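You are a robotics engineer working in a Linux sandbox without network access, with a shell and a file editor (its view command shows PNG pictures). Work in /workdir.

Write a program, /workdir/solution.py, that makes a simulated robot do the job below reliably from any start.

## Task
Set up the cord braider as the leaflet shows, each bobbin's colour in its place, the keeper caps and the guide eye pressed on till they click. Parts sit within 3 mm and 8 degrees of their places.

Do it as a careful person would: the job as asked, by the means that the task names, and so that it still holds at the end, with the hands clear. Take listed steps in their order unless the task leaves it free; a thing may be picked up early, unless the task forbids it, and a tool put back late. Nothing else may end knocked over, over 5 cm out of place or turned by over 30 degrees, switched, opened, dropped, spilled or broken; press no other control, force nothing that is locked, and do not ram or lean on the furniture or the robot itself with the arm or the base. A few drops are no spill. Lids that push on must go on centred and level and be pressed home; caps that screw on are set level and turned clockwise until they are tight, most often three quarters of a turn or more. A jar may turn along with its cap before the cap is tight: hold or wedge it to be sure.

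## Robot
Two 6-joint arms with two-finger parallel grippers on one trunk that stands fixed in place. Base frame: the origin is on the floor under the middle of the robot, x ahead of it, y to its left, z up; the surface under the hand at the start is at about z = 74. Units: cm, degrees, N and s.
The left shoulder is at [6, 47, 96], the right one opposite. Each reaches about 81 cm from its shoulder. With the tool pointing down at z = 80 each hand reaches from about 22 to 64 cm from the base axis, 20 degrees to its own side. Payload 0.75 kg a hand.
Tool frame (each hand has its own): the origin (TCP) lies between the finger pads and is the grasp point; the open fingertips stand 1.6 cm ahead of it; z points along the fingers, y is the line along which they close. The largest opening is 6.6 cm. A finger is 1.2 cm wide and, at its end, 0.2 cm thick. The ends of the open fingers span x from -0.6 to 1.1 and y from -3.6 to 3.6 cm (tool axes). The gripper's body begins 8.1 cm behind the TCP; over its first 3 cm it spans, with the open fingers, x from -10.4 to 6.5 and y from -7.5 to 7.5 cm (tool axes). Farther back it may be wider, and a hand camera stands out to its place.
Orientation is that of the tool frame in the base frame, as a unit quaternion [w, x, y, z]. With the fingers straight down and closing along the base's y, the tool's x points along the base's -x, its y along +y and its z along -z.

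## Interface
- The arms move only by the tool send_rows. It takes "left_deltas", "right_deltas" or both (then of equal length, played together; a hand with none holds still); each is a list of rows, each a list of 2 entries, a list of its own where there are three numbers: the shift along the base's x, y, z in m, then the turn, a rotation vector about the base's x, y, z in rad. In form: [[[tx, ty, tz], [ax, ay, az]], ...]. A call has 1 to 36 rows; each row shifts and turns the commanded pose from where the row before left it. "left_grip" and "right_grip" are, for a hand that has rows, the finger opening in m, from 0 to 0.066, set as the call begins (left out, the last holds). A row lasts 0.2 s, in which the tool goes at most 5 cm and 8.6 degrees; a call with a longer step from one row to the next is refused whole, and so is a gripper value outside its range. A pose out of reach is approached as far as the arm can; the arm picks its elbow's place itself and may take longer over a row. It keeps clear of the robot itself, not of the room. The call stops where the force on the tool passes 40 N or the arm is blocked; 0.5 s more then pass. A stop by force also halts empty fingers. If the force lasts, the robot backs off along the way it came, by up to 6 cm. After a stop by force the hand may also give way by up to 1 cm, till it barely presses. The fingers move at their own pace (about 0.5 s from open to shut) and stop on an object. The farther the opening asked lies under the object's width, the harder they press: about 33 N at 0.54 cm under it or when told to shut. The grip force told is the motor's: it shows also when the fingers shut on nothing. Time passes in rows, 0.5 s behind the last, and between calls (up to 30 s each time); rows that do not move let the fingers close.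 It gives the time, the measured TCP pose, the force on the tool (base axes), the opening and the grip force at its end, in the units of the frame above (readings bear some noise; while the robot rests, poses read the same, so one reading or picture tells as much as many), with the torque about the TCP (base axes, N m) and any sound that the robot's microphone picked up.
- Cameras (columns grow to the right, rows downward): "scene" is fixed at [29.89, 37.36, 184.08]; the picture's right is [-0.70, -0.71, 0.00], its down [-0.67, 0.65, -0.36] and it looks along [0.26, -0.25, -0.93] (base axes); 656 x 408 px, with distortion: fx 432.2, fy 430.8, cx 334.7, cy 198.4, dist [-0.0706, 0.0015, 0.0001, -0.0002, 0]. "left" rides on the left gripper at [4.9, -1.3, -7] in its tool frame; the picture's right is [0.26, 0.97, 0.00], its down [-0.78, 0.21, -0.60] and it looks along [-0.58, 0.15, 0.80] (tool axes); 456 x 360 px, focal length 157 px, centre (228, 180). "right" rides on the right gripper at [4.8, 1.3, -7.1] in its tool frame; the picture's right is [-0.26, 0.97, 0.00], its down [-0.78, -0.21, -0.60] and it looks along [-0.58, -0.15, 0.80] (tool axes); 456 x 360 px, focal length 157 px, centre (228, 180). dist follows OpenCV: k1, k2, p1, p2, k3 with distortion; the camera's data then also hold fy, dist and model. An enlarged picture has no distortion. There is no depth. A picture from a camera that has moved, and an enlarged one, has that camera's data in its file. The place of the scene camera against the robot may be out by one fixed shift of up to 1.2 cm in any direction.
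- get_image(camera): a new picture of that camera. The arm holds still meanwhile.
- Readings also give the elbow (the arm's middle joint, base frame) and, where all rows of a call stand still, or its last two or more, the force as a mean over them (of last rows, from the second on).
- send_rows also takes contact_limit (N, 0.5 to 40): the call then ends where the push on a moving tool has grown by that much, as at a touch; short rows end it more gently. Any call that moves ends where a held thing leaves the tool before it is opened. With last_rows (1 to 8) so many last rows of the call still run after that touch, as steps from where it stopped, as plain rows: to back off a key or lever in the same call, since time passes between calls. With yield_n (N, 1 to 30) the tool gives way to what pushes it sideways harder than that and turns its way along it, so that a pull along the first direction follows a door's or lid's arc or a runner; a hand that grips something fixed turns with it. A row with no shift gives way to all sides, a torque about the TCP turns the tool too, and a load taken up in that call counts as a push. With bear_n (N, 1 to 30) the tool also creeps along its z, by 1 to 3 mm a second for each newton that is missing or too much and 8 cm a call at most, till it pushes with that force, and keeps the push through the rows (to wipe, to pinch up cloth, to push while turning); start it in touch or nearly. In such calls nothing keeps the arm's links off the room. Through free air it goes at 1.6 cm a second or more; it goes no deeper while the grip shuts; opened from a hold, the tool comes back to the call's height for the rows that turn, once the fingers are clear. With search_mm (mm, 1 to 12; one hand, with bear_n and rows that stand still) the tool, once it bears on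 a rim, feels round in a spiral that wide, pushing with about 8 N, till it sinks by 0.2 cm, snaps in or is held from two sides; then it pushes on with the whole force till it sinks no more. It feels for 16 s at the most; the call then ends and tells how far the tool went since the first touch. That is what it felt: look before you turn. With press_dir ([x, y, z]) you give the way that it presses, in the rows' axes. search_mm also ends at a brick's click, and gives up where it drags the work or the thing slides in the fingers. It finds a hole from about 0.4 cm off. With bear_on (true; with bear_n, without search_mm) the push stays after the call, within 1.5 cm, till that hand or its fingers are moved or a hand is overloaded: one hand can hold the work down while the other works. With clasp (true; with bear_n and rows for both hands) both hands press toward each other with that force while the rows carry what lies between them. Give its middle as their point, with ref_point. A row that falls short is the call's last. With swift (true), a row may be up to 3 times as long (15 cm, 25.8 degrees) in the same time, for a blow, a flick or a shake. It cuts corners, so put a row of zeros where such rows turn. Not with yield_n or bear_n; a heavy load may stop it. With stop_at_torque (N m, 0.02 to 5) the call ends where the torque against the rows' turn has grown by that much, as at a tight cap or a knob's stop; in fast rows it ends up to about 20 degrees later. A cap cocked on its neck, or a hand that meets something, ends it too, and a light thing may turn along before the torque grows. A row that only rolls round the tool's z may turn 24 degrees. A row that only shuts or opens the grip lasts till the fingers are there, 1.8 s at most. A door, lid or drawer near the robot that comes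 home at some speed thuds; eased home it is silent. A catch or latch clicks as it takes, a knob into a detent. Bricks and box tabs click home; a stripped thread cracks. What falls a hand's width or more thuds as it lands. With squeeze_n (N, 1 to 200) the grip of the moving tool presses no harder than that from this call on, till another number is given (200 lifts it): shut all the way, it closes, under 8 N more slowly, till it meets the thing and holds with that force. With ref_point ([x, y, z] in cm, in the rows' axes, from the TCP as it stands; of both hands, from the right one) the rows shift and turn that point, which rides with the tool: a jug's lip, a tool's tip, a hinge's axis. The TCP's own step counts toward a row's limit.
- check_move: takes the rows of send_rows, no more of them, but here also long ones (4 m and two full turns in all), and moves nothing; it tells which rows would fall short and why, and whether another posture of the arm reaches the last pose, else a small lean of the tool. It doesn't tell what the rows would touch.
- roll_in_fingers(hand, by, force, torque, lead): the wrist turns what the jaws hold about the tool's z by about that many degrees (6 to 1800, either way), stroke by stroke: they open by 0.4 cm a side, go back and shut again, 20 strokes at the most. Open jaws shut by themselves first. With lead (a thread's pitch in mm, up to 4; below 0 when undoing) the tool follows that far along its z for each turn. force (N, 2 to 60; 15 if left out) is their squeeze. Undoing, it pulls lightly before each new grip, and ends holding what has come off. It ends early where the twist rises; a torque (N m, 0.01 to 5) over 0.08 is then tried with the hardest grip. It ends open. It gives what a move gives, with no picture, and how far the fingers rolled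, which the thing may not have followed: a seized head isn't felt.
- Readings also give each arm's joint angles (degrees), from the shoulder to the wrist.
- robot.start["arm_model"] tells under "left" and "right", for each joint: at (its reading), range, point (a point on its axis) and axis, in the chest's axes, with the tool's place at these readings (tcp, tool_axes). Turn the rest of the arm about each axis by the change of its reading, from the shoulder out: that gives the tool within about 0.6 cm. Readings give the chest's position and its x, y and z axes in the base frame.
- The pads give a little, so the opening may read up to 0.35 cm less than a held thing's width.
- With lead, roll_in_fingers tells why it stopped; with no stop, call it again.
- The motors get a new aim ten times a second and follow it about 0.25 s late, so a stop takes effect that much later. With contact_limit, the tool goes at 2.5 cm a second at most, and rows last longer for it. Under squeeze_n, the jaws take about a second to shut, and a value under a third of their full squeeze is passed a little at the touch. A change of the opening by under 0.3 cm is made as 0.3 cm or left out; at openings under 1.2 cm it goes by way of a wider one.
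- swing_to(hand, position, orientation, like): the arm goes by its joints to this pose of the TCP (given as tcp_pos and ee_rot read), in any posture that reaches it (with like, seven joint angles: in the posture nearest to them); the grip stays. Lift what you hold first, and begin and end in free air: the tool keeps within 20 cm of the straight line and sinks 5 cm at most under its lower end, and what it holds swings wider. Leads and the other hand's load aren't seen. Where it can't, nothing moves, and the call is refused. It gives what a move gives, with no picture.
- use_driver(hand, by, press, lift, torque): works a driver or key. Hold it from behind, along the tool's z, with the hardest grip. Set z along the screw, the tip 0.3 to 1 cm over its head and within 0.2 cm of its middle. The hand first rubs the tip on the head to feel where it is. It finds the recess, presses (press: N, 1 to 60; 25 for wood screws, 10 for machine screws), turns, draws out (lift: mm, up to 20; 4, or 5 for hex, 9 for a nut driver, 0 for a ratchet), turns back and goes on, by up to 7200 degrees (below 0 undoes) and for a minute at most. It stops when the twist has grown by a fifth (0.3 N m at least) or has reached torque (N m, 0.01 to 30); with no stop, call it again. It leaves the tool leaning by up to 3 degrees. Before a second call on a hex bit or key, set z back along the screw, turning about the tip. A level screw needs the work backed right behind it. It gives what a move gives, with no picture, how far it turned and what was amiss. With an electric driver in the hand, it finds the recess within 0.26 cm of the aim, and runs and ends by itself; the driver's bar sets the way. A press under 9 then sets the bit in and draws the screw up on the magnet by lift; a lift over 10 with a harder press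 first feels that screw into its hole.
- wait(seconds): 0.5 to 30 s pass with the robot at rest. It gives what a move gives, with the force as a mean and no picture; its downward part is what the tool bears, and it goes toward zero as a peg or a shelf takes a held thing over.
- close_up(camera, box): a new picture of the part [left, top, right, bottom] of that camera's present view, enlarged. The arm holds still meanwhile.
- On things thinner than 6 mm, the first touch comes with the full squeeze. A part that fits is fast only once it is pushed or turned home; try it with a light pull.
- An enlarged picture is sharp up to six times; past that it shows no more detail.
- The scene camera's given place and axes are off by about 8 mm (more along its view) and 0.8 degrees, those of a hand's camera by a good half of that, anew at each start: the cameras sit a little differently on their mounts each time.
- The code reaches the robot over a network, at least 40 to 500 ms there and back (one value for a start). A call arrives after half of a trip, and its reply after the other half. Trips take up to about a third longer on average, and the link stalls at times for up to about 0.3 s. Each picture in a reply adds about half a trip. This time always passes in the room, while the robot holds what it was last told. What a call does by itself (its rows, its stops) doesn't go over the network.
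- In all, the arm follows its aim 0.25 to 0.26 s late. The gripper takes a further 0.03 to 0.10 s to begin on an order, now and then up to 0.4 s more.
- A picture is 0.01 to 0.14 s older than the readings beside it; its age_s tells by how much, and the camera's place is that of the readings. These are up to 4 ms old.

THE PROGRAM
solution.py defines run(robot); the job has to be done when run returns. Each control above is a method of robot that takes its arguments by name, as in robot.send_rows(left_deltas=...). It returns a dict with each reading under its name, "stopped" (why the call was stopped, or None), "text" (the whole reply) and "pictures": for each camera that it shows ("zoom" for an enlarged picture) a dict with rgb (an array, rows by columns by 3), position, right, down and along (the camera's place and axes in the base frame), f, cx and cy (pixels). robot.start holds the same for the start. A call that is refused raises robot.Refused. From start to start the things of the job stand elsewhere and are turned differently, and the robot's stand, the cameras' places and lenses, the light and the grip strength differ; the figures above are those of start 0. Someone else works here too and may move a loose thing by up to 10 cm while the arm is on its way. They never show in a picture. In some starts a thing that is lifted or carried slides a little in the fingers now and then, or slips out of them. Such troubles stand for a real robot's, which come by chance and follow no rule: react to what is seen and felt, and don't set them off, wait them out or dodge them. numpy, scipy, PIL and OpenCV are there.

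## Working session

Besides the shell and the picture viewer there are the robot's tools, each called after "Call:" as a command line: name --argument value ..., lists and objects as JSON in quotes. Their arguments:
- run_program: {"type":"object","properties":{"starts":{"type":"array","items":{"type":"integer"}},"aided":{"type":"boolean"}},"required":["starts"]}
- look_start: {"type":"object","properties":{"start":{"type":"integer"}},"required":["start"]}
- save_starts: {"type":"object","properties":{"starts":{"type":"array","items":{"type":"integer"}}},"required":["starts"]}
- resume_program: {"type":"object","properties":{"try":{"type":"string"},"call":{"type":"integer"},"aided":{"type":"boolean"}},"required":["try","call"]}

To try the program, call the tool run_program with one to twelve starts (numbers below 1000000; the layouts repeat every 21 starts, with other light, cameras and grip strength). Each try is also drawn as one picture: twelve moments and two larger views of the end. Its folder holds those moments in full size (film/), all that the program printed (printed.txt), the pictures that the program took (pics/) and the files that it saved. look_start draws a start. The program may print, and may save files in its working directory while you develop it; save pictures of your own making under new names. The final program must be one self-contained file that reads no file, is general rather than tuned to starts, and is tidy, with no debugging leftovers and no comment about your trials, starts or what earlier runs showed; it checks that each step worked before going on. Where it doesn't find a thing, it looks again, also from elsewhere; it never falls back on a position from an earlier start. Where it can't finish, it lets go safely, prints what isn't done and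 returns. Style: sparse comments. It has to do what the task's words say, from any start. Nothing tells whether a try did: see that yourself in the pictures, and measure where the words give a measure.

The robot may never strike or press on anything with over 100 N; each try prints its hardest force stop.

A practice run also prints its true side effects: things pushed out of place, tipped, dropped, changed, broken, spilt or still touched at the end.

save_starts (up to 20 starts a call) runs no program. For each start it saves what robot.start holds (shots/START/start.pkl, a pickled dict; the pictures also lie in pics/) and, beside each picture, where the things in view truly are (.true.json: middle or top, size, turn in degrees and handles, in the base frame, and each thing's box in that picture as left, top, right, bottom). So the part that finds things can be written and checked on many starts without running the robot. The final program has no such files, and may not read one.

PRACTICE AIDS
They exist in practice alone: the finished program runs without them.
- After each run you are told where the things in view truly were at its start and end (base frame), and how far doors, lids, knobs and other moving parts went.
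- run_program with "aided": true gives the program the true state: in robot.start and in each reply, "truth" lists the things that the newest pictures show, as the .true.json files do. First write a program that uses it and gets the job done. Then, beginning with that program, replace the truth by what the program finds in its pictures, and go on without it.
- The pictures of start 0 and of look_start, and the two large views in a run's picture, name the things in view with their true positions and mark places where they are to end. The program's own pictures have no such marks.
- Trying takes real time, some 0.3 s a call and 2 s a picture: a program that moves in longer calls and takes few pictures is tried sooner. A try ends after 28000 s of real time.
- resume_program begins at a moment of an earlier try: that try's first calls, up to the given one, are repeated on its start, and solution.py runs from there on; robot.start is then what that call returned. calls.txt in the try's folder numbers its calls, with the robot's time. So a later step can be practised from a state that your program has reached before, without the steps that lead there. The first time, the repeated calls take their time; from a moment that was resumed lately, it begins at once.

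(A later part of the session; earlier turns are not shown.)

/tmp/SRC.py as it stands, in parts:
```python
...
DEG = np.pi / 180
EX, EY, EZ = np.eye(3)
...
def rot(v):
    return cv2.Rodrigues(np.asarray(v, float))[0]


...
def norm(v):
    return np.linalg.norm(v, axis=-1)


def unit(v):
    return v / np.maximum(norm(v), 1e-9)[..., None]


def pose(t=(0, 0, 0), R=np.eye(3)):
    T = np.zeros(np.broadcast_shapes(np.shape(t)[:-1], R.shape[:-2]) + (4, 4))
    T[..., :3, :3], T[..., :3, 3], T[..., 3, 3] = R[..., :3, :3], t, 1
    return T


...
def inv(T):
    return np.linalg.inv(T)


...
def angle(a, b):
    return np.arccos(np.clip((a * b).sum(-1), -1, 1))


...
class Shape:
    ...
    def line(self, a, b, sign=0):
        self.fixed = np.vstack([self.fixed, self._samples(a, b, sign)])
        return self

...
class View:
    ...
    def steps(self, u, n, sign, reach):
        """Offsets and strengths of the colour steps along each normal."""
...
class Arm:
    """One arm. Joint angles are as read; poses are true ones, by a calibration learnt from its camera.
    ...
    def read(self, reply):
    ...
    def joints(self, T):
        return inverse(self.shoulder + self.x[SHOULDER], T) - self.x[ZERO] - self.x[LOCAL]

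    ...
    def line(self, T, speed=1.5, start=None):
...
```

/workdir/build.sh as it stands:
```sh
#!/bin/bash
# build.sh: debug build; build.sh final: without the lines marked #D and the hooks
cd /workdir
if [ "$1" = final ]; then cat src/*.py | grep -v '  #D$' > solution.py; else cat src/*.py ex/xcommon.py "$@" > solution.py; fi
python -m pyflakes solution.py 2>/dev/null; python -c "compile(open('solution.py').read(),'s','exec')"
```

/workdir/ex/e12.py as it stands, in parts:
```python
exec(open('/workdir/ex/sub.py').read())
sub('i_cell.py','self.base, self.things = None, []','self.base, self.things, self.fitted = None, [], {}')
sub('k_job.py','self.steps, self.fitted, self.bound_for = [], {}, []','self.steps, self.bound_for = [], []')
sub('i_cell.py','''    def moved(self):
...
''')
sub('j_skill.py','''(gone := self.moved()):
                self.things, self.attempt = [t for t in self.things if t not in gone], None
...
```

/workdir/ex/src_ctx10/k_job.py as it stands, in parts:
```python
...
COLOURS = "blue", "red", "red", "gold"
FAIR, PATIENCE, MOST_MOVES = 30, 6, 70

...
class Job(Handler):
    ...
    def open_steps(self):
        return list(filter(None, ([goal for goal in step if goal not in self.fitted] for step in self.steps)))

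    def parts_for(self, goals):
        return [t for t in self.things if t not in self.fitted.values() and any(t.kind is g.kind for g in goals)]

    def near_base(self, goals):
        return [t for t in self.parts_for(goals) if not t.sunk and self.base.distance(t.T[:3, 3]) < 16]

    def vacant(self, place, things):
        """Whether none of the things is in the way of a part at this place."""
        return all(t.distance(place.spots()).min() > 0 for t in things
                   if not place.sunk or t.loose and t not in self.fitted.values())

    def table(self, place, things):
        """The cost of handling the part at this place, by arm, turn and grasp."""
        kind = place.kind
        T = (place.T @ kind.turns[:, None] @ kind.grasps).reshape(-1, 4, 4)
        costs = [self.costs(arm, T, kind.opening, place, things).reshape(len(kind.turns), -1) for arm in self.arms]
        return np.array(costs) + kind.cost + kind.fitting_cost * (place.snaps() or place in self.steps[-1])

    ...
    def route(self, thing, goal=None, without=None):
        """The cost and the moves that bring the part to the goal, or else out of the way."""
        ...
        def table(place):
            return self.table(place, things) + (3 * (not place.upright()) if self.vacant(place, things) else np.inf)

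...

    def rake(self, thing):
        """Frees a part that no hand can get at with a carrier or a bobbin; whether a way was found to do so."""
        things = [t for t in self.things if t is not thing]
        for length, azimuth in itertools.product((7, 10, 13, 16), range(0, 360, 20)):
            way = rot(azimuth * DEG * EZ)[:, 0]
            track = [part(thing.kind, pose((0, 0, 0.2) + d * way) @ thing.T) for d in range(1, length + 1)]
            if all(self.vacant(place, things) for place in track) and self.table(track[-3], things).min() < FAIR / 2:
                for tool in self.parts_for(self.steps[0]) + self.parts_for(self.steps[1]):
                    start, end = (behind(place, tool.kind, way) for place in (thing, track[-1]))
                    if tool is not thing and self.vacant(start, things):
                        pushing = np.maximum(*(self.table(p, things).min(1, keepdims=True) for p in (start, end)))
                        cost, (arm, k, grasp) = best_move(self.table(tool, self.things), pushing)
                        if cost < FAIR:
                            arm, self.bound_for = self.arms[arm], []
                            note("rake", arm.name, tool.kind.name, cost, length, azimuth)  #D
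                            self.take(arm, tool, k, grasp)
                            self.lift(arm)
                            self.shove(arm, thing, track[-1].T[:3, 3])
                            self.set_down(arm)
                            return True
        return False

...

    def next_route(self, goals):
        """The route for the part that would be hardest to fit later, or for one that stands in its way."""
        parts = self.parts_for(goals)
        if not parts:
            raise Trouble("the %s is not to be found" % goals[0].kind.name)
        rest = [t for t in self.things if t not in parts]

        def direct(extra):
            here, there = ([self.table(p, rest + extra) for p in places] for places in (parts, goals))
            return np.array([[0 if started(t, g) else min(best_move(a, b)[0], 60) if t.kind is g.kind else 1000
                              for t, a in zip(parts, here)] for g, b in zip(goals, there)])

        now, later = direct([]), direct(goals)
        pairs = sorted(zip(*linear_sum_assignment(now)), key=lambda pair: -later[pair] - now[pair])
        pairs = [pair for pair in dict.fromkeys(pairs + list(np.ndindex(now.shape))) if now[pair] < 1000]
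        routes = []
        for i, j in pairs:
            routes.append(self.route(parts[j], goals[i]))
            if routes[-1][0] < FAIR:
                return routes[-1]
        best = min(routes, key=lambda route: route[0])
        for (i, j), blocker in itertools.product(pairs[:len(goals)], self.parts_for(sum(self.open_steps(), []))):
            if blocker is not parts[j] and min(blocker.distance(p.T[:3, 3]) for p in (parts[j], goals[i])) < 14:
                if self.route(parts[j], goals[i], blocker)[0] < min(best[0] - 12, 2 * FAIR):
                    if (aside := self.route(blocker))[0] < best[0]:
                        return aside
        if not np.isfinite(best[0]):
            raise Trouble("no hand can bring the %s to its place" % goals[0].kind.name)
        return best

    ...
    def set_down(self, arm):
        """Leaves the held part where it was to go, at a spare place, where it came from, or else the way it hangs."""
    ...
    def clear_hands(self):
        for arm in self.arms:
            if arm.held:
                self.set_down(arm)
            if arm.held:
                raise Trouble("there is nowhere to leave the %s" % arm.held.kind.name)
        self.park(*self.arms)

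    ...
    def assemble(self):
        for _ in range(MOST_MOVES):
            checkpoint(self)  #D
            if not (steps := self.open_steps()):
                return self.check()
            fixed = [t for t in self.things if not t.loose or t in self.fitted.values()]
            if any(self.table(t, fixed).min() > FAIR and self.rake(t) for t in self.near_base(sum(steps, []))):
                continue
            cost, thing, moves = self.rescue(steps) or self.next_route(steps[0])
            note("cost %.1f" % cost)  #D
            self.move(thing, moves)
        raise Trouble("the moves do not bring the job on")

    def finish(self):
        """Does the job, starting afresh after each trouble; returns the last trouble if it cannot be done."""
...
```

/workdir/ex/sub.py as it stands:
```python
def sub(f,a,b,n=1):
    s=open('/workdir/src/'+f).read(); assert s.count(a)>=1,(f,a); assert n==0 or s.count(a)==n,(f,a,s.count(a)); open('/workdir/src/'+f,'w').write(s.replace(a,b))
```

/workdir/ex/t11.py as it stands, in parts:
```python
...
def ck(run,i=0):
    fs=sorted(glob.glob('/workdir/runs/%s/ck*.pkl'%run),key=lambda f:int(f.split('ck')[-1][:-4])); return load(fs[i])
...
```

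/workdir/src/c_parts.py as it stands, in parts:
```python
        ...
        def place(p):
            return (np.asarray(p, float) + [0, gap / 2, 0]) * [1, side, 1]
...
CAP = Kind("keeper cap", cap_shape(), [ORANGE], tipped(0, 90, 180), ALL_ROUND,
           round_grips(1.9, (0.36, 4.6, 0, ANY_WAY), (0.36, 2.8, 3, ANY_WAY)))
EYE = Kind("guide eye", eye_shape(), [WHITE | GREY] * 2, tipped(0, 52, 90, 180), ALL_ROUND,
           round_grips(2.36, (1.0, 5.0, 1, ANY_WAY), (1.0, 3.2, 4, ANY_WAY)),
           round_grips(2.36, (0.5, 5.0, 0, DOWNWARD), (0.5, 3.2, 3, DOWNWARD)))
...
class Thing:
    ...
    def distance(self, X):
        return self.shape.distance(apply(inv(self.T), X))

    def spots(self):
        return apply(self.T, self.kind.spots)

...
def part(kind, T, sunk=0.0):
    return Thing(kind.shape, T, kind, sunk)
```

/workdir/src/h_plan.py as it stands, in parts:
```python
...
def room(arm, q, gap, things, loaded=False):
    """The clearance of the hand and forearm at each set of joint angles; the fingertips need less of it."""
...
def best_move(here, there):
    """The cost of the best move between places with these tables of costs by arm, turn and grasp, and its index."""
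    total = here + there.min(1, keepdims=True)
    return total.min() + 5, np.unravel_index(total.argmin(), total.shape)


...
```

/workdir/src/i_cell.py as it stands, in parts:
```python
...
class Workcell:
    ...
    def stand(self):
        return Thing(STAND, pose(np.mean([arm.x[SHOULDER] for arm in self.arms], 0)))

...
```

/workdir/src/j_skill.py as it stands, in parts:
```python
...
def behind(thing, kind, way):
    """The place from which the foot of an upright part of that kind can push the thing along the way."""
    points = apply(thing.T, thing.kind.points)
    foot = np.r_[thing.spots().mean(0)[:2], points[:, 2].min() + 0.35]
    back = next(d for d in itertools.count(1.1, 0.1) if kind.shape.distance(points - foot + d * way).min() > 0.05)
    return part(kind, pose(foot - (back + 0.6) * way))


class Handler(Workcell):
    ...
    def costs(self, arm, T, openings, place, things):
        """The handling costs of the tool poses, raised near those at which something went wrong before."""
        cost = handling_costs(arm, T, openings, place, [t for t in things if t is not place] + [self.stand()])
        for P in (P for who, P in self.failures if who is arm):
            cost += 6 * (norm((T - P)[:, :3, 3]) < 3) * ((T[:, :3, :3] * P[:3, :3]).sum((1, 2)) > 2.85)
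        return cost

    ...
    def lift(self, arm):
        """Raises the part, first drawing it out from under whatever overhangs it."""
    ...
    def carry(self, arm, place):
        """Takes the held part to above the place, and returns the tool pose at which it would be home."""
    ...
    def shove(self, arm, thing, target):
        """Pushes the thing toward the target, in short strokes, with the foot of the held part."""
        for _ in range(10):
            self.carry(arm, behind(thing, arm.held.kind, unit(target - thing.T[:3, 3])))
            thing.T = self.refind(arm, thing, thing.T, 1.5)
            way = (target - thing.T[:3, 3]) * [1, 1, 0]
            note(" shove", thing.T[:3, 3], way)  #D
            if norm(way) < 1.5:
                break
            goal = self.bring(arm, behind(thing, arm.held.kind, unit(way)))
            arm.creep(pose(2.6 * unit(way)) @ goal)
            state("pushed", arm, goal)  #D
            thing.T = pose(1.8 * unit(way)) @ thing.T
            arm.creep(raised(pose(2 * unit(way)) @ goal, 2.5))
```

```bash
cd /workdir; cat > /tmp/ed2.py <<'E'
exec(open('/workdir/ex/sub.py').read())
s=open('/workdir/src/k_job.py').read()
a=s.index('    def rake(self, thing):'); b=s.index('    def next_route(self, goals):')
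s=s[:a]+'''    def tracks(self, thing, things):
        """Free straight tracks (direction, end) that lead the part to where it is easy to take, the best first."""
        found = []
        for length, azimuth in itertools.product((7, 10, 13, 16), range(0, 360, 15)):
            way = rot(azimuth * DEG * EZ)[:, 0]
            track = [part(thing.kind, pose((0, 0, 0.2) + d * way) @ thing.T) for d in range(1, length + 1)]
            if all(self.vacant(place, things) for place in track):
                cost = max(self.table(place, things).min() for place in track[-3::2])
                found += [(cost + 0.4 * length, way, track[-1])] * int(cost < EASY)
        return [track[1:] for track in sorted(found, key=lambda track: track[0])]

    def rake(self, thing):
        """Frees a part that is hard to get at with a carrier or a bobbin; whether a way was found to do so."""
        things = [t for t in self.things if t is not thing]
        for way, end in self.tracks(thing, things):
            for tool in self.parts_for(self.steps[0]) + self.parts_for(self.steps[1]):
                ends = [behind(place, tool.kind, way) for place in (thing, end)]
                if tool is not thing and self.vacant(ends[0], things):
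                    pushing = np.maximum(*(self.table(place, things).min(1, keepdims=True) for place in ends))
                    cost, (arm, k, grasp) = best_move(self.table(tool, self.things), pushing)
                    if cost < FAIR:
                        arm, self.bound_for = self.arms[arm], []
                        note("rake", arm.name, tool.kind.name, cost, thing.kind.name, thing.T[:2, 3], end.T[:2, 3])  #D
                        self.take(arm, tool, k, grasp)
                        self.lift(arm)
                        self.shove(arm, thing, end.T[:3, 3])
                        self.set_down(arm)
                        return True
        return False

    def unblock(self, thing, goal, cost):
        """A route out of the way for a neighbour that makes the part's route cost so much, if there is one."""
        for blocker in self.parts_for(sum(self.open_steps(), [])):
            near = min(blocker.distance(place.T[:3, 3]) for place in (thing, goal or thing)) < 14
            if near and blocker is not thing and cost > (FAIR if blocker.sunk else EASY):
                if self.route(thing, goal, blocker)[0] < min(0.7 * cost, 2 * FAIR):
                    if (aside := self.route(blocker))[0] < cost - 5:
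                        note("unblock", thing.kind.name, cost)  #D
                        return aside
        return None

    def rescue(self, steps):
        """A route out of the way for a part that would be walled in by the time its turn comes."""
        for i, goals in enumerate(steps):
            then = [t for t in self.things if t not in self.parts_for(sum(steps[:i], []))] + sum(steps[:i + 1], [])
            for thing in self.near_base(goals):
                later = self.table(thing, then).min()
                if later > 16 and self.table(thing, self.things).min() < later - 6:
                    if (route := self.route(thing))[0] < 10 + later:
                        return self.unblock(thing, None, route[0]) or route
        return None

'''+s[b:]
open('/workdir/src/k_job.py','w').write(s)
sub('k_job.py','''            if routes[-1][0] < FAIR:
                return routes[-1]
        best = min(routes, key=lambda route: route[0])
        for (i, j), blocker in itertools.product(pairs[:len(goals)], self.parts_for(sum(self.open_steps(), []))):
            if blocker is not parts[j] and min(blocker.distance(p.T[:3, 3]) for p in (parts[j], goals[i])) < 14:
                if self.route(parts[j], goals[i], blocker)[0] < min(best[0] - 12, 2 * FAIR):
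                    if (aside := self.route(blocker))[0] < best[0]:
                        return aside
''','''            if routes[-1][0] < FAIR:
                return self.unblock(parts[j], goals[i], routes[-1][0]) or routes[-1]
        best = min(routes, key=lambda route: route[0])
        for i, j in pairs[:len(goals)]:
            if aside := self.unblock(parts[j], goals[i], best[0]):
                return aside
''')
sub('k_job.py','FAIR, PATIENCE, MOST_MOVES = 30, 6, 70','EASY, FAIR, PATIENCE, MOST_MOVES = 18, 30, 6, 70')
sub('k_job.py','''            if any(self.table(t, fixed).min() > FAIR and self.rake(t) for t in self.near_base(sum(steps, []))):
                continue
''','''            wedged = (t for t in self.near_base(sum(steps, []))
                      if self.table(t, fixed).min() > (EASY if t.kind in (CAP, EYE) else FAIR))
            if any(map(self.rake, wedged)):
                continue
''')
E
python /tmp/ed2.py; ./build.sh
cat > ex/sim2.py <<'E'
# planning-only simulation from the first checkpoint of debug runs: python ex/sim2.py RUN...
__name__='x'; exec(open('/workdir/ex/t11.py').read())
LINE=[]
def note(*a):
    if a[0] in ('left','right'): LINE.append('%s:%s%s'%(a[0][0].upper(),a[1].split()[-1][:4],'' if a[4][2]>76.5 else '>tbl'))
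    elif str(a[0]).startswith('cost'): LINE.append('|'+a[0][5:-2])
    elif a[0] in ('rake','unblock'): LINE.append(' '.join(map(str,a)))
    elif a[0]=='TROUBLE': LINE.append('\n  TROUBLE %s\n'%a[1])
def checkpoint(job): pass
def state(*a): pass
WIDTH=[0]
def send(self,path,gap=None):
    self.q=np.array(path[-1]); self.aim=self.q.copy(); self.force=np.zeros(3)
    if gap is not None: self.gap=gap or WIDTH[0]-.1
Arm.send=send
Arm.creep=lambda self,T,learn=0: self.send(self.line(T))
Arm.anchor=lambda self: None
def info(job,arm,T,place):
    q=arm.joints(T[None]); c=job.costs(arm,T[None],arm.opening,place,job.things)[0]
    if c>11: LINE.append('[%.0f: at %.0f,%.0f lean %.0f elb %.0f clr %.1f]'%(c,*place.T[:2,3],angle(T[:3,2],-EZ)/DEG,q[0,2]/DEG,room(arm,q,arm.opening,job.things+[place,job.stand()])[0]))
class Sim(Job):
    def take(self,arm,thing,k,g):
        WIDTH[0]=thing.kind.width[g]; arm.opening=thing.kind.opening[g]; info(self,arm,thing.T@thing.kind.turns[k]@thing.kind.grasps[g],thing); super().take(arm,thing,k,g)
    def leave(self,arm,place,goal): info(self,arm,goal,place); return super().leave(arm,place,goal)
    def sight(self,arm,thing,T,doubt): return T
    def sight_base(self,*a): return True
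    def sight_held(self,*a): return True
    def forget_moved(self): return []
    def check(self): pass
    def press(self,*a): self.link.clicked=True
    def take_stock(self): self.clear_hands()
    def sight_legs(self,arm,o): return arm.tool()@arm.hold
PATIENCE=2
if len(sys.argv)>1:
  for run in sys.argv[1:]:
    t0=time.time(); LINE.clear(); job=ck(run); job.__class__=Sim
    job.strays=collections.Counter(); job.bound_for=[]
    for a in job.arms: a.command=a.aim
    res=job.finish(); s=int(run.split('start')[1])
    print('L%d'%(s%21),s,'%.0fs'%(time.time()-t0),res or 'OK',' '.join(LINE),flush=True)
E
for r in runs/02[5-8]*; do s=${r##*start}; ls $r/ck*.pkl >/dev/null 2>&1 && echo -n "${r#runs/}:L$((s%21)) "; done; echo; timeout 500 python ex/sim2.py 038_start234 025_start111
```

```text
025_start105:L0 025_start108:L3 025_start111:L6 025_start112:L7 025_start115:L10 025_start117:L12 026_start128:L2 026_start130:L4 026_start132:L6 026_start135:L9 026_start140:L14 026_start153:L6 027_start130:L4 027_start148:L1 027_start149:L2 027_start151:L4 027_start156:L9 027_start161:L14 027_start162:L15 027_start165:L18 028_start168:L0 028_start173:L5 028_start174:L6 028_start175:L7 028_start176:L8 028_start178:L10 028_start179:L11 028_start180:L12 028_start184:L16 028_start185:L17 
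Setback: the carrier cannot be brought to its place as it is held.
L3 234 184s OK rake left carrier 13.875752554209216 keeper cap [61.9   2.05] [57.76 17.51] 
  TROUBLE the carrier cannot be brought to its place as it is held
 |18 L:carr [13: at 69,25 lean 24 elb 42 clr 0.7] |10 L:carr |7 L:carr |8 R:bobb |8 R:bobb |7 L:bobb |6 R:bobb |14 R:cap |10 L:cap |9 R:cap |6 R:cap |9 L:arch |11 L:eye |11 R:cranTraceback (most recent call last):
  File "/workdir/ex/sim2.py", line 39, in <module>
    res=job.finish(); s=int(run.split('start')[1])
  File "/tmp/SRC.py", line 2015, in finish
    self.take_stock()
    ~~~~~~~~~~~~~~~^^
  File "/workdir/ex/sim2.py", line 31, in take_stock
    def take_stock(self): self.clear_hands()
                          ~~~~~~~~~~~~~~~~^^
  File "/tmp/SRC.py", line 1953, in clear_hands
    self.park(*self.arms)
    ~~~~~~~~~^^^^^^^^^^^^
  File "/tmp/SRC.py", line 1278, in park
    if norm(offset(self.parking[arm][0], arm.tool())[:3]) > 4:
            ~~~~~~^^^^^^^^^^^^^^^^^^^^^^^^^^^^^^^^^^
  File "/tmp/SRC.py", line 69, in offset
    return np.r_[T[:3, 3] - T0[:3, 3], rotvec(T[:3, :3] @ T0[:3, :3].T)]
                 ~^^^^^^^
IndexError: too many indices for array: array is 1-dimensional, but 2 were indexed
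```

```bash
cd /workdir; cat > /tmp/ed3.py <<'E'
exec(open('/workdir/ex/sub.py').read())
sub('k_job.py','''        """Free straight tracks (direction, end) that lead the part to where it is easy to take, the best first."""''','''        """Free straight tracks (direction, places) that lead the part to where it is easy to take, the best first."""''')
sub('k_job.py','''[(cost + 0.4 * length, way, track[-1])]''','''[(cost + 0.4 * length, way, [thing] + track[::3])]''')
sub('k_job.py','''        for way, end in self.tracks(thing, things):
            for tool in self.parts_for(self.steps[0]) + self.parts_for(self.steps[1]):
                ends = [behind(place, tool.kind, way) for place in (thing, end)]
                if tool is not thing and self.vacant(ends[0], things):
                    pushing = np.maximum(*(self.table(place, things).min(1, keepdims=True) for place in ends))
                    cost, (arm, k, grasp) = best_move(self.table(tool, self.things), pushing)
                    if cost < FAIR:
                        arm, self.bound_for = self.arms[arm], []
                        note("rake", arm.name, tool.kind.name, cost, thing.kind.name, thing.T[:2, 3], end.T[:2, 3])  #D
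                        self.take(arm, tool, k, grasp)
                        self.lift(arm)
                        self.shove(arm, thing, end.T[:3, 3])
                        self.set_down(arm)
                        return True
        return False
''','''        tools = [t for t in self.parts_for(self.steps[0] + self.steps[1]) if t is not thing]
        pickups, options = {tool: self.table(tool, self.things) for tool in tools}, []
        for (way, track), kind in itertools.product(self.tracks(thing, things), dict.fromkeys(t.kind for t in tools)):
            strokes = [behind(place, kind, way) for place in track]
            if self.vacant(strokes[0], things):
                pushing = np.max([self.table(place, things).min(1, keepdims=True) for place in strokes], 0)
                options += [(*best_move(pickups[t], pushing), t, track[-1]) for t in tools if t.kind is kind]
                if min(option[0] for option in options) < EASY:
                    break
        cost, move, tool, end = min(options, key=lambda option: option[0], default=[np.inf] * 4)
        if cost < FAIR:
            arm, self.bound_for = self.arms[move[0]], []
            note("rake", arm.name, tool.kind.name, cost, thing.kind.name, thing.T[:2, 3], end.T[:2, 3])  #D
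            self.take(arm, tool, *move[1:])
            self.lift(arm)
            self.shove(arm, thing, end.T[:3, 3])
            self.set_down(arm)
        return cost < FAIR
''')
E
python /tmp/ed3.py; sed -i 's/    job.strays=collections.Counter(); job.bound_for=\[\]/    job.strays=collections.Counter(); job.bound_for=[]; job.parking={a:job.parking_poses(a) for a in job.arms}/' ex/sim2.py; ./build.sh
export OMP_NUM_THREADS=1 OPENBLAS_NUM_THREADS=1
(python ex/sim2.py 038_start234 025_start111 038_start231 038_start232 038_start233 038_start235 038_start236 038_start237 038_start238 038_start239 > /tmp/s1.txt 2>&1 &)
(python ex/sim2.py 038_start240 028_start178 028_start179 028_start180 027_start161 027_start162 028_start184 028_start185 027_start165 025_start108 > /tmp/s2.txt 2>&1 &) ; sleep 570; cat /tmp/s1.txt /tmp/s2.txt
```

```text
Setback: the carrier cannot be brought to its place as it is held.
L3 234 218s OK rake left carrier 16.398097850413315 keeper cap [61.9   2.05] [57.76 17.51] 
  TROUBLE the carrier cannot be brought to its place as it is held
 |18 L:carr [13: at 69,25 lean 24 elb 42 clr 0.7] |10 L:carr |7 L:carr |8 R:bobb |8 R:bobb |7 L:bobb |6 R:bobb |14 R:cap |10 L:cap |9 R:cap |6 R:cap |9 L:arch |11 L:eye |11 R:cran
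L6 111 214s OK |6 L:carr |5 L:carr |5 L:carr |5 L:carr |12 R:bobb>tbl L:bobb |10 R:bobb |7 L:bobb |6 R:bobb |12 R:cap>tbl L:cap |13 R:cap |8 R:cap |6 L:cap |6 L:arch |39 R:eye>tbl [12: at 58,-4 lean 61 elb 54 clr 0.8] L:eye |11 R:cran
L9 240 243s OK |17 L:carr |5 L:carr |5 L:carr |5 L:carr |11 L:bobb |11 R:bobb>tbl L:bobb |5 L:bobb |5 L:bobb |12 R:cap>tbl L:cap |13 R:cap>tbl L:cap |12 L:cap |11 R:cap |5 L:arch |21 R:eye>tbl L:eye |11 R:cran
L10 178 191s OK |16 L:carr |8 L:carr |6 L:carr |5 R:carr |7 R:bobb |6 R:bobb |5 R:bobb |5 R:bobb |8 R:cap |6 R:cap |6 R:cap |6 R:cap |16 L:arch |18 R:eye |10 R:cran
```

```bash
cd /workdir; cat > ex/u9.py <<'E'
import sys; sys.argv=sys.argv[:1]
exec(open('/workdir/ex/sim2.py').read())
job=ck('038_start234'); job.__class__=Sim; job.strays=collections.Counter(); job.bound_for=[]
thing=min((t for t in job.things if t.kind is CAP),key=lambda t:norm(t.T[:2,3]-[62,2]))
_bg=Sim.best_goal
def bg(self,arm,place):
    T = place.T @ place.kind.turns @ inv(arm.hold); c=self.costs(arm, T, arm.opening, place, self.things)
    print('goal',place.T[:3,3],c.min(),'lean',angle(T[0,:3,2],-EZ)/DEG, 'thing',thing.T[:3,3],flush=True); return _bg(self,arm,place)
Sim.best_goal=bg
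t0=time.time()
try: job.rake(thing)
except Trouble as e: print(e)
print(LINE,time.time()-t0)
E
OMP_NUM_THREADS=1 python ex/u9.py
```

```text
goal [62.44  0.01 74.31] 6.117330475404314 lean 44.00000000000001 thing [61.9   2.05 73.99]
goal [62.44  0.01 74.33] 6.059428564609912 lean 44.00000000000001 thing [61.9   2.05 73.99]
goal [61.97  1.75 74.3 ] 2.417989585171384 lean 44.00000000000001 thing [61.43  3.79 73.99]
goal [61.97  1.75 74.33] 2.411228660663127 lean 44.00000000000001 thing [61.43  3.79 73.99]
goal [61.51  3.48 74.3 ] 2.5321913383701204 lean 44.00000000000001 thing [60.97  5.53 73.99]
goal [61.51  3.48 74.33] 2.523419428209122 lean 44.00000000000001 thing [60.97  5.53 73.99]
goal [61.04  5.22 74.29] 2.6104807436071225 lean 44.00000000000001 thing [60.5   7.27 73.99]
goal [61.04  5.22 74.33] 2.6078899872075185 lean 44.00000000000001 thing [60.5   7.27 73.99]
goal [60.57  6.96 74.29] 2.807667822976926 lean 44.00000000000001 thing [60.03  9.01 73.99]
goal [60.57  6.96 74.33] 2.7934331448854888 lean 44.00000000000001 thing [60.03  9.01 73.99]
goal [60.11  8.7  74.27] 7.732395032376931 lean 44.00000000000001 thing [59.57 10.74 73.99]
goal [60.11  8.7  74.33] 7.45314858111061 lean 44.00000000000001 thing [59.57 10.74 73.99]
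goal [59.64 10.44 74.25] 14.820720551493853 lean 44.00000000000001 thing [59.1  12.48 73.99]
goal [59.64 10.44 74.33] 14.794190617225908 lean 44.00000000000001 thing [59.1  12.48 73.99]
goal [59.18 12.18 74.21] 10.105098986234461 lean 44.00000000000001 thing [58.64 14.22 73.99]
goal [59.18 12.18 74.33] 10.06247684128704 lean 44.00000000000001 thing [58.64 14.22 73.99]
goal [58.71 13.93 74.07] 3.3038348188614126 lean 44.00000000000001 thing [58.17 15.96 73.99]
goal [58.71 13.92 74.33] 3.261683349030533 lean 44.00000000000001 thing [58.17 15.96 73.99]
goal [56.99 20.35 71.58] inf lean 44.00000000000001 thing [57.71 17.7  73.99]
the carrier cannot be brought to its place as it is held
['rake left carrier 16.398097850413315 keeper cap [61.9   2.05] [57.76 17.51]'] 50.62251019477844
```

```bash
cd /workdir; cat > /tmp/ed4.py <<'E'
exec(open('/workdir/ex/sub.py').read())
sub('j_skill.py','''        for _ in range(10):
            self.carry(arm, behind(thing, arm.held.kind, unit(target - thing.T[:3, 3])))
''','''        way = (target - thing.T[:3, 3]) * [1, 1, 0]
        for _ in range(10):
            self.carry(arm, behind(thing, arm.held.kind, unit(way)))
''')
sub('k_job.py','''            if all(self.vacant(place, things) for place in track):
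                cost = max(self.table(place, things).min() for place in track[-3::2])
                found += [(cost + 0.4 * length, way, [thing] + track[::3])] * int(cost < EASY)
''','''            clear = np.min([t.distance(np.array([place.spots() for place in track])).min(1) for t in things], 0)
            if clear.min() > 0 and (cost := max(self.table(place, things).min() for place in track[-3::2])) < EASY:
                found.append((cost + 0.4 * length - 4 * min(*clear[3:], 1.5), way, [thing] + track[::3]))
''')
E
python /tmp/ed4.py; OMP_NUM_THREADS=1 python ex/u9.py | cut -c1-110; cat /tmp/s1.txt /tmp/s2.txt | cut -c1-330
```

```text
goal [61.89  0.13 74.33] 3.205985474334444 lean 44.00000000000001 thing [61.9   2.05 73.99]
goal [61.89  0.13 74.33] 3.205985474334444 lean 44.00000000000001 thing [61.9   2.05 73.99]
goal [61.89  1.93 74.33] 2.4255009470825626 lean 44.00000000000001 thing [61.9   3.85 73.99]
goal [61.89  1.93 74.33] 2.4255009470825626 lean 44.00000000000001 thing [61.9   3.85 73.99]
goal [61.89  3.73 74.33] 2.4438731975412957 lean 44.00000000000001 thing [61.9   5.65 73.99]
goal [61.89  3.73 74.33] 2.4438731975412957 lean 44.00000000000001 thing [61.9   5.65 73.99]
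goal [61.89  5.53 74.33] 2.502887111542427 lean 44.00000000000001 thing [61.9   7.45 73.99]
goal [61.89  5.53 74.33] 2.502887111542427 lean 44.00000000000001 thing [61.9   7.45 73.99]
goal [61.89  7.33 74.33] 2.9217048380589787 lean 44.00000000000001 thing [61.9   9.25 73.99]
goal [61.89  7.33 74.33] 2.9217048380589787 lean 44.00000000000001 thing [61.9   9.25 73.99]
goal [61.89  9.13 74.33] 3.5891254104262478 lean 44.00000000000001 thing [61.9  11.05 73.99]
goal [53.49  6.33 77.  ] 4.219782876876547 lean 44.00000000000001 thing [61.9  11.05 73.99]
goal [53.49  6.33 77.  ] 4.219782876876547 lean 44.00000000000001 thing [61.9  11.05 73.99]
['rake left carrier 11.296664756232932 keeper cap [61.9   2.05] [61.9  12.05]'] 44.40963935852051
Setback: the carrier cannot be brought to its place as it is held.
L3 234 218s OK rake left carrier 16.398097850413315 keeper cap [61.9   2.05] [57.76 17.51] 
  TROUBLE the carrier cannot be brought to its place as it is held
 |18 L:carr [13: at 69,25 lean 24 elb 42 clr 0.7] |10 L:carr |7 L:carr |8 R:bobb |8 R:bobb |7 L:bobb |6 R:bobb |14 R:cap |10 L:cap |9 R:cap |6 R:cap |9 L:arch |11 L:eye |11 R:cran
L6 111 214s OK |6 L:carr |5 L:carr |5 L:carr |5 L:carr |12 R:bobb>tbl L:bobb |10 R:bobb |7 L:bobb |6 R:bobb |12 R:cap>tbl L:cap |13 R:cap |8 R:cap |6 L:cap |6 L:arch |39 R:eye>tbl [12: at 58,-4 lean 61 elb 54 clr 0.8] L:eye |11 R:cran
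L0 231 173s OK |16 L:carr |5 L:carr |5 L:carr |5 L:carr |12 R:bobb>tbl L:bobb |10 R:bobb>tbl L:bobb |11 R:bobb>tbl L:bobb |10 R:bobb>tbl L:bobb |12 R:cap>tbl L:cap |13 R:cap>tbl L:cap |12 R:cap>tbl L:cap |12 L:cap |11 L:arch |14 R:eye>tbl L:eye |30 R:cran>tbl L:cran
L9 240 243s OK |17 L:carr |5 L:carr |5 L:carr |5 L:carr |11 L:bobb |11 R:bobb>tbl L:bobb |5 L:bobb |5 L:bobb |12 R:cap>tbl L:cap |13 R:cap>tbl L:cap |12 L:cap |11 R:cap |5 L:arch |21 R:eye>tbl L:eye |11 R:cran
L10 178 191s OK |16 L:carr |8 L:carr |6 L:carr |5 R:carr |7 R:bobb |6 R:bobb |5 R:bobb |5 R:bobb |8 R:cap |6 R:cap |6 R:cap |6 R:cap |16 L:arch |18 R:eye |10 R:cran
L11 179 162s OK |8 L:carr |11 L:carr |6 L:carr |5 L:carr |11 R:bobb>tbl L:bobb |8 R:bobb |8 R:bobb |8 R:bobb |10 R:cap |9 R:cap |7 L:cap |6 R:cap |8 L:arch |13 R:eye |11 R:cran
```

```bash
cd /workdir; sleep 575; tail -n +6 /tmp/s1.txt | cut -c1-330;  tail -n +4 /tmp/s2.txt | cut -c1-330
```

```text
L0 231 173s OK |16 L:carr |5 L:carr |5 L:carr |5 L:carr |12 R:bobb>tbl L:bobb |10 R:bobb>tbl L:bobb |11 R:bobb>tbl L:bobb |10 R:bobb>tbl L:bobb |12 R:cap>tbl L:cap |13 R:cap>tbl L:cap |12 R:cap>tbl L:cap |12 L:cap |11 L:arch |14 R:eye>tbl L:eye |30 R:cran>tbl L:cran
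L1 232 180s OK |8 L:carr |6 L:carr |5 L:carr |5 L:carr |12 R:bobb>tbl L:bobb |13 R:bobb |7 L:bobb |6 L:bobb |14 R:cap>tbl L:cap |12 R:cap>tbl L:cap |18 R:cap |10 R:cap |11 L:arch |20 R:eye>tbl L:eye |11 R:cran
L2 233 170s OK |13 L:carr |7 L:carr |5 L:carr |5 R:carr |9 R:bobb |6 R:bobb |6 R:bobb |5 R:bobb |12 R:cap |7 R:cap |7 R:cap |6 R:cap |21 L:arch |19 R:eye |10 R:cran
L4 235 243s OK |6 L:carr |6 R:carr |5 R:carr |5 L:carr |8 R:bobb |7 L:bobb |7 R:bobb |5 R:bobb |13 R:cap>tbl L:cap |10 R:cap |9 R:cap |6 R:cap |8 L:arch |13 R:eye |11 R:cran
L12 180 229s OK |17 L:carr |5 L:carr |5 L:carr |5 L:carr |6 L:bobb |9 L:bobb |5 L:bobb |5 L:bobb |12 R:cap>tbl L:cap |12 R:cap>tbl L:cap |8 L:cap |6 L:cap |5 L:arch |13 R:eye>tbl L:eye |18 R:cran
L14 161 188s OK |10 L:carr |6 L:carr |5 L:carr |5 L:carr |13 R:bobb |11 R:bobb>tbl L:bobb |7 R:bobb |6 R:bobb |14 R:cap>tbl L:cap |10 R:cap |9 R:cap |6 R:cap |8 L:arch |13 R:eye |10 R:cran
L15 162 203s OK |7 L:carr |7 L:carr |5 L:carr |5 L:carr |11 R:bobb>tbl L:bobb |9 R:bobb |7 R:bobb |5 L:bobb |12 R:cap>tbl L:cap |12 R:cap>tbl L:cap |13 R:cap |8 R:cap |7 L:arch |15 R:eye>tbl L:eye |11 R:cran
```

```bash
sleep 500; tail -n +9 /tmp/s1.txt | cut -c1-330;  tail -n +7 /tmp/s2.txt | cut -c1-330; pgrep -f sim2
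```

```text
L4 235 243s OK |6 L:carr |6 R:carr |5 R:carr |5 L:carr |8 R:bobb |7 L:bobb |7 R:bobb |5 R:bobb |13 R:cap>tbl L:cap |10 R:cap |9 R:cap |6 R:cap |8 L:arch |13 R:eye |11 R:cran
L5 236 198s OK |6 L:carr |5 L:carr |5 L:carr |5 L:carr |14 L:bobb |10 R:bobb>tbl L:bobb |9 R:bobb |6 L:bobb |12 R:cap>tbl L:cap |13 R:cap>tbl L:cap |12 R:cap |6 L:cap |6 L:arch |14 R:eye>tbl L:eye |30 R:cran>tbl R:cran
L6 237 243s OK |6 L:carr |5 L:carr |5 L:carr |5 L:carr |12 R:bobb>tbl L:bobb |10 R:bobb |7 L:bobb |6 R:bobb |12 R:cap>tbl L:cap |13 R:cap |8 R:cap |6 L:cap |6 L:arch |39 R:eye>tbl [12: at 59,-6 lean 57 elb 52 clr 0.5] L:eye |11 R:cran
L16 184 203s OK |10 L:carr |6 L:carr |5 L:carr |5 L:carr |13 R:bobb |8 R:bobb |7 R:bobb |5 R:bobb |14 R:cap>tbl L:cap |10 R:cap |9 R:cap |6 R:cap |9 L:arch |10 L:eye |10 R:cran
L17 185 171s OK |24 L:carr |9 L:carr |6 L:carr |5 L:carr |12 R:bobb>tbl L:bobb |10 R:bobb>tbl L:bobb |14 R:bobb |7 R:bobb |12 R:cap>tbl L:cap |18 R:cap |10 R:cap |8 L:cap |10 L:arch |17 R:eye>tbl L:eye |11 R:cran
8070
8072
```

```bash
cd /workdir; pkill -f sim2; ./build.sh; ls ex/mode.py ex/resume.txt 2>&1
```

```text
ls: cannot access 'ex/mode.py': No such file or directory
ls: cannot access 'ex/resume.txt': No such file or directory
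```

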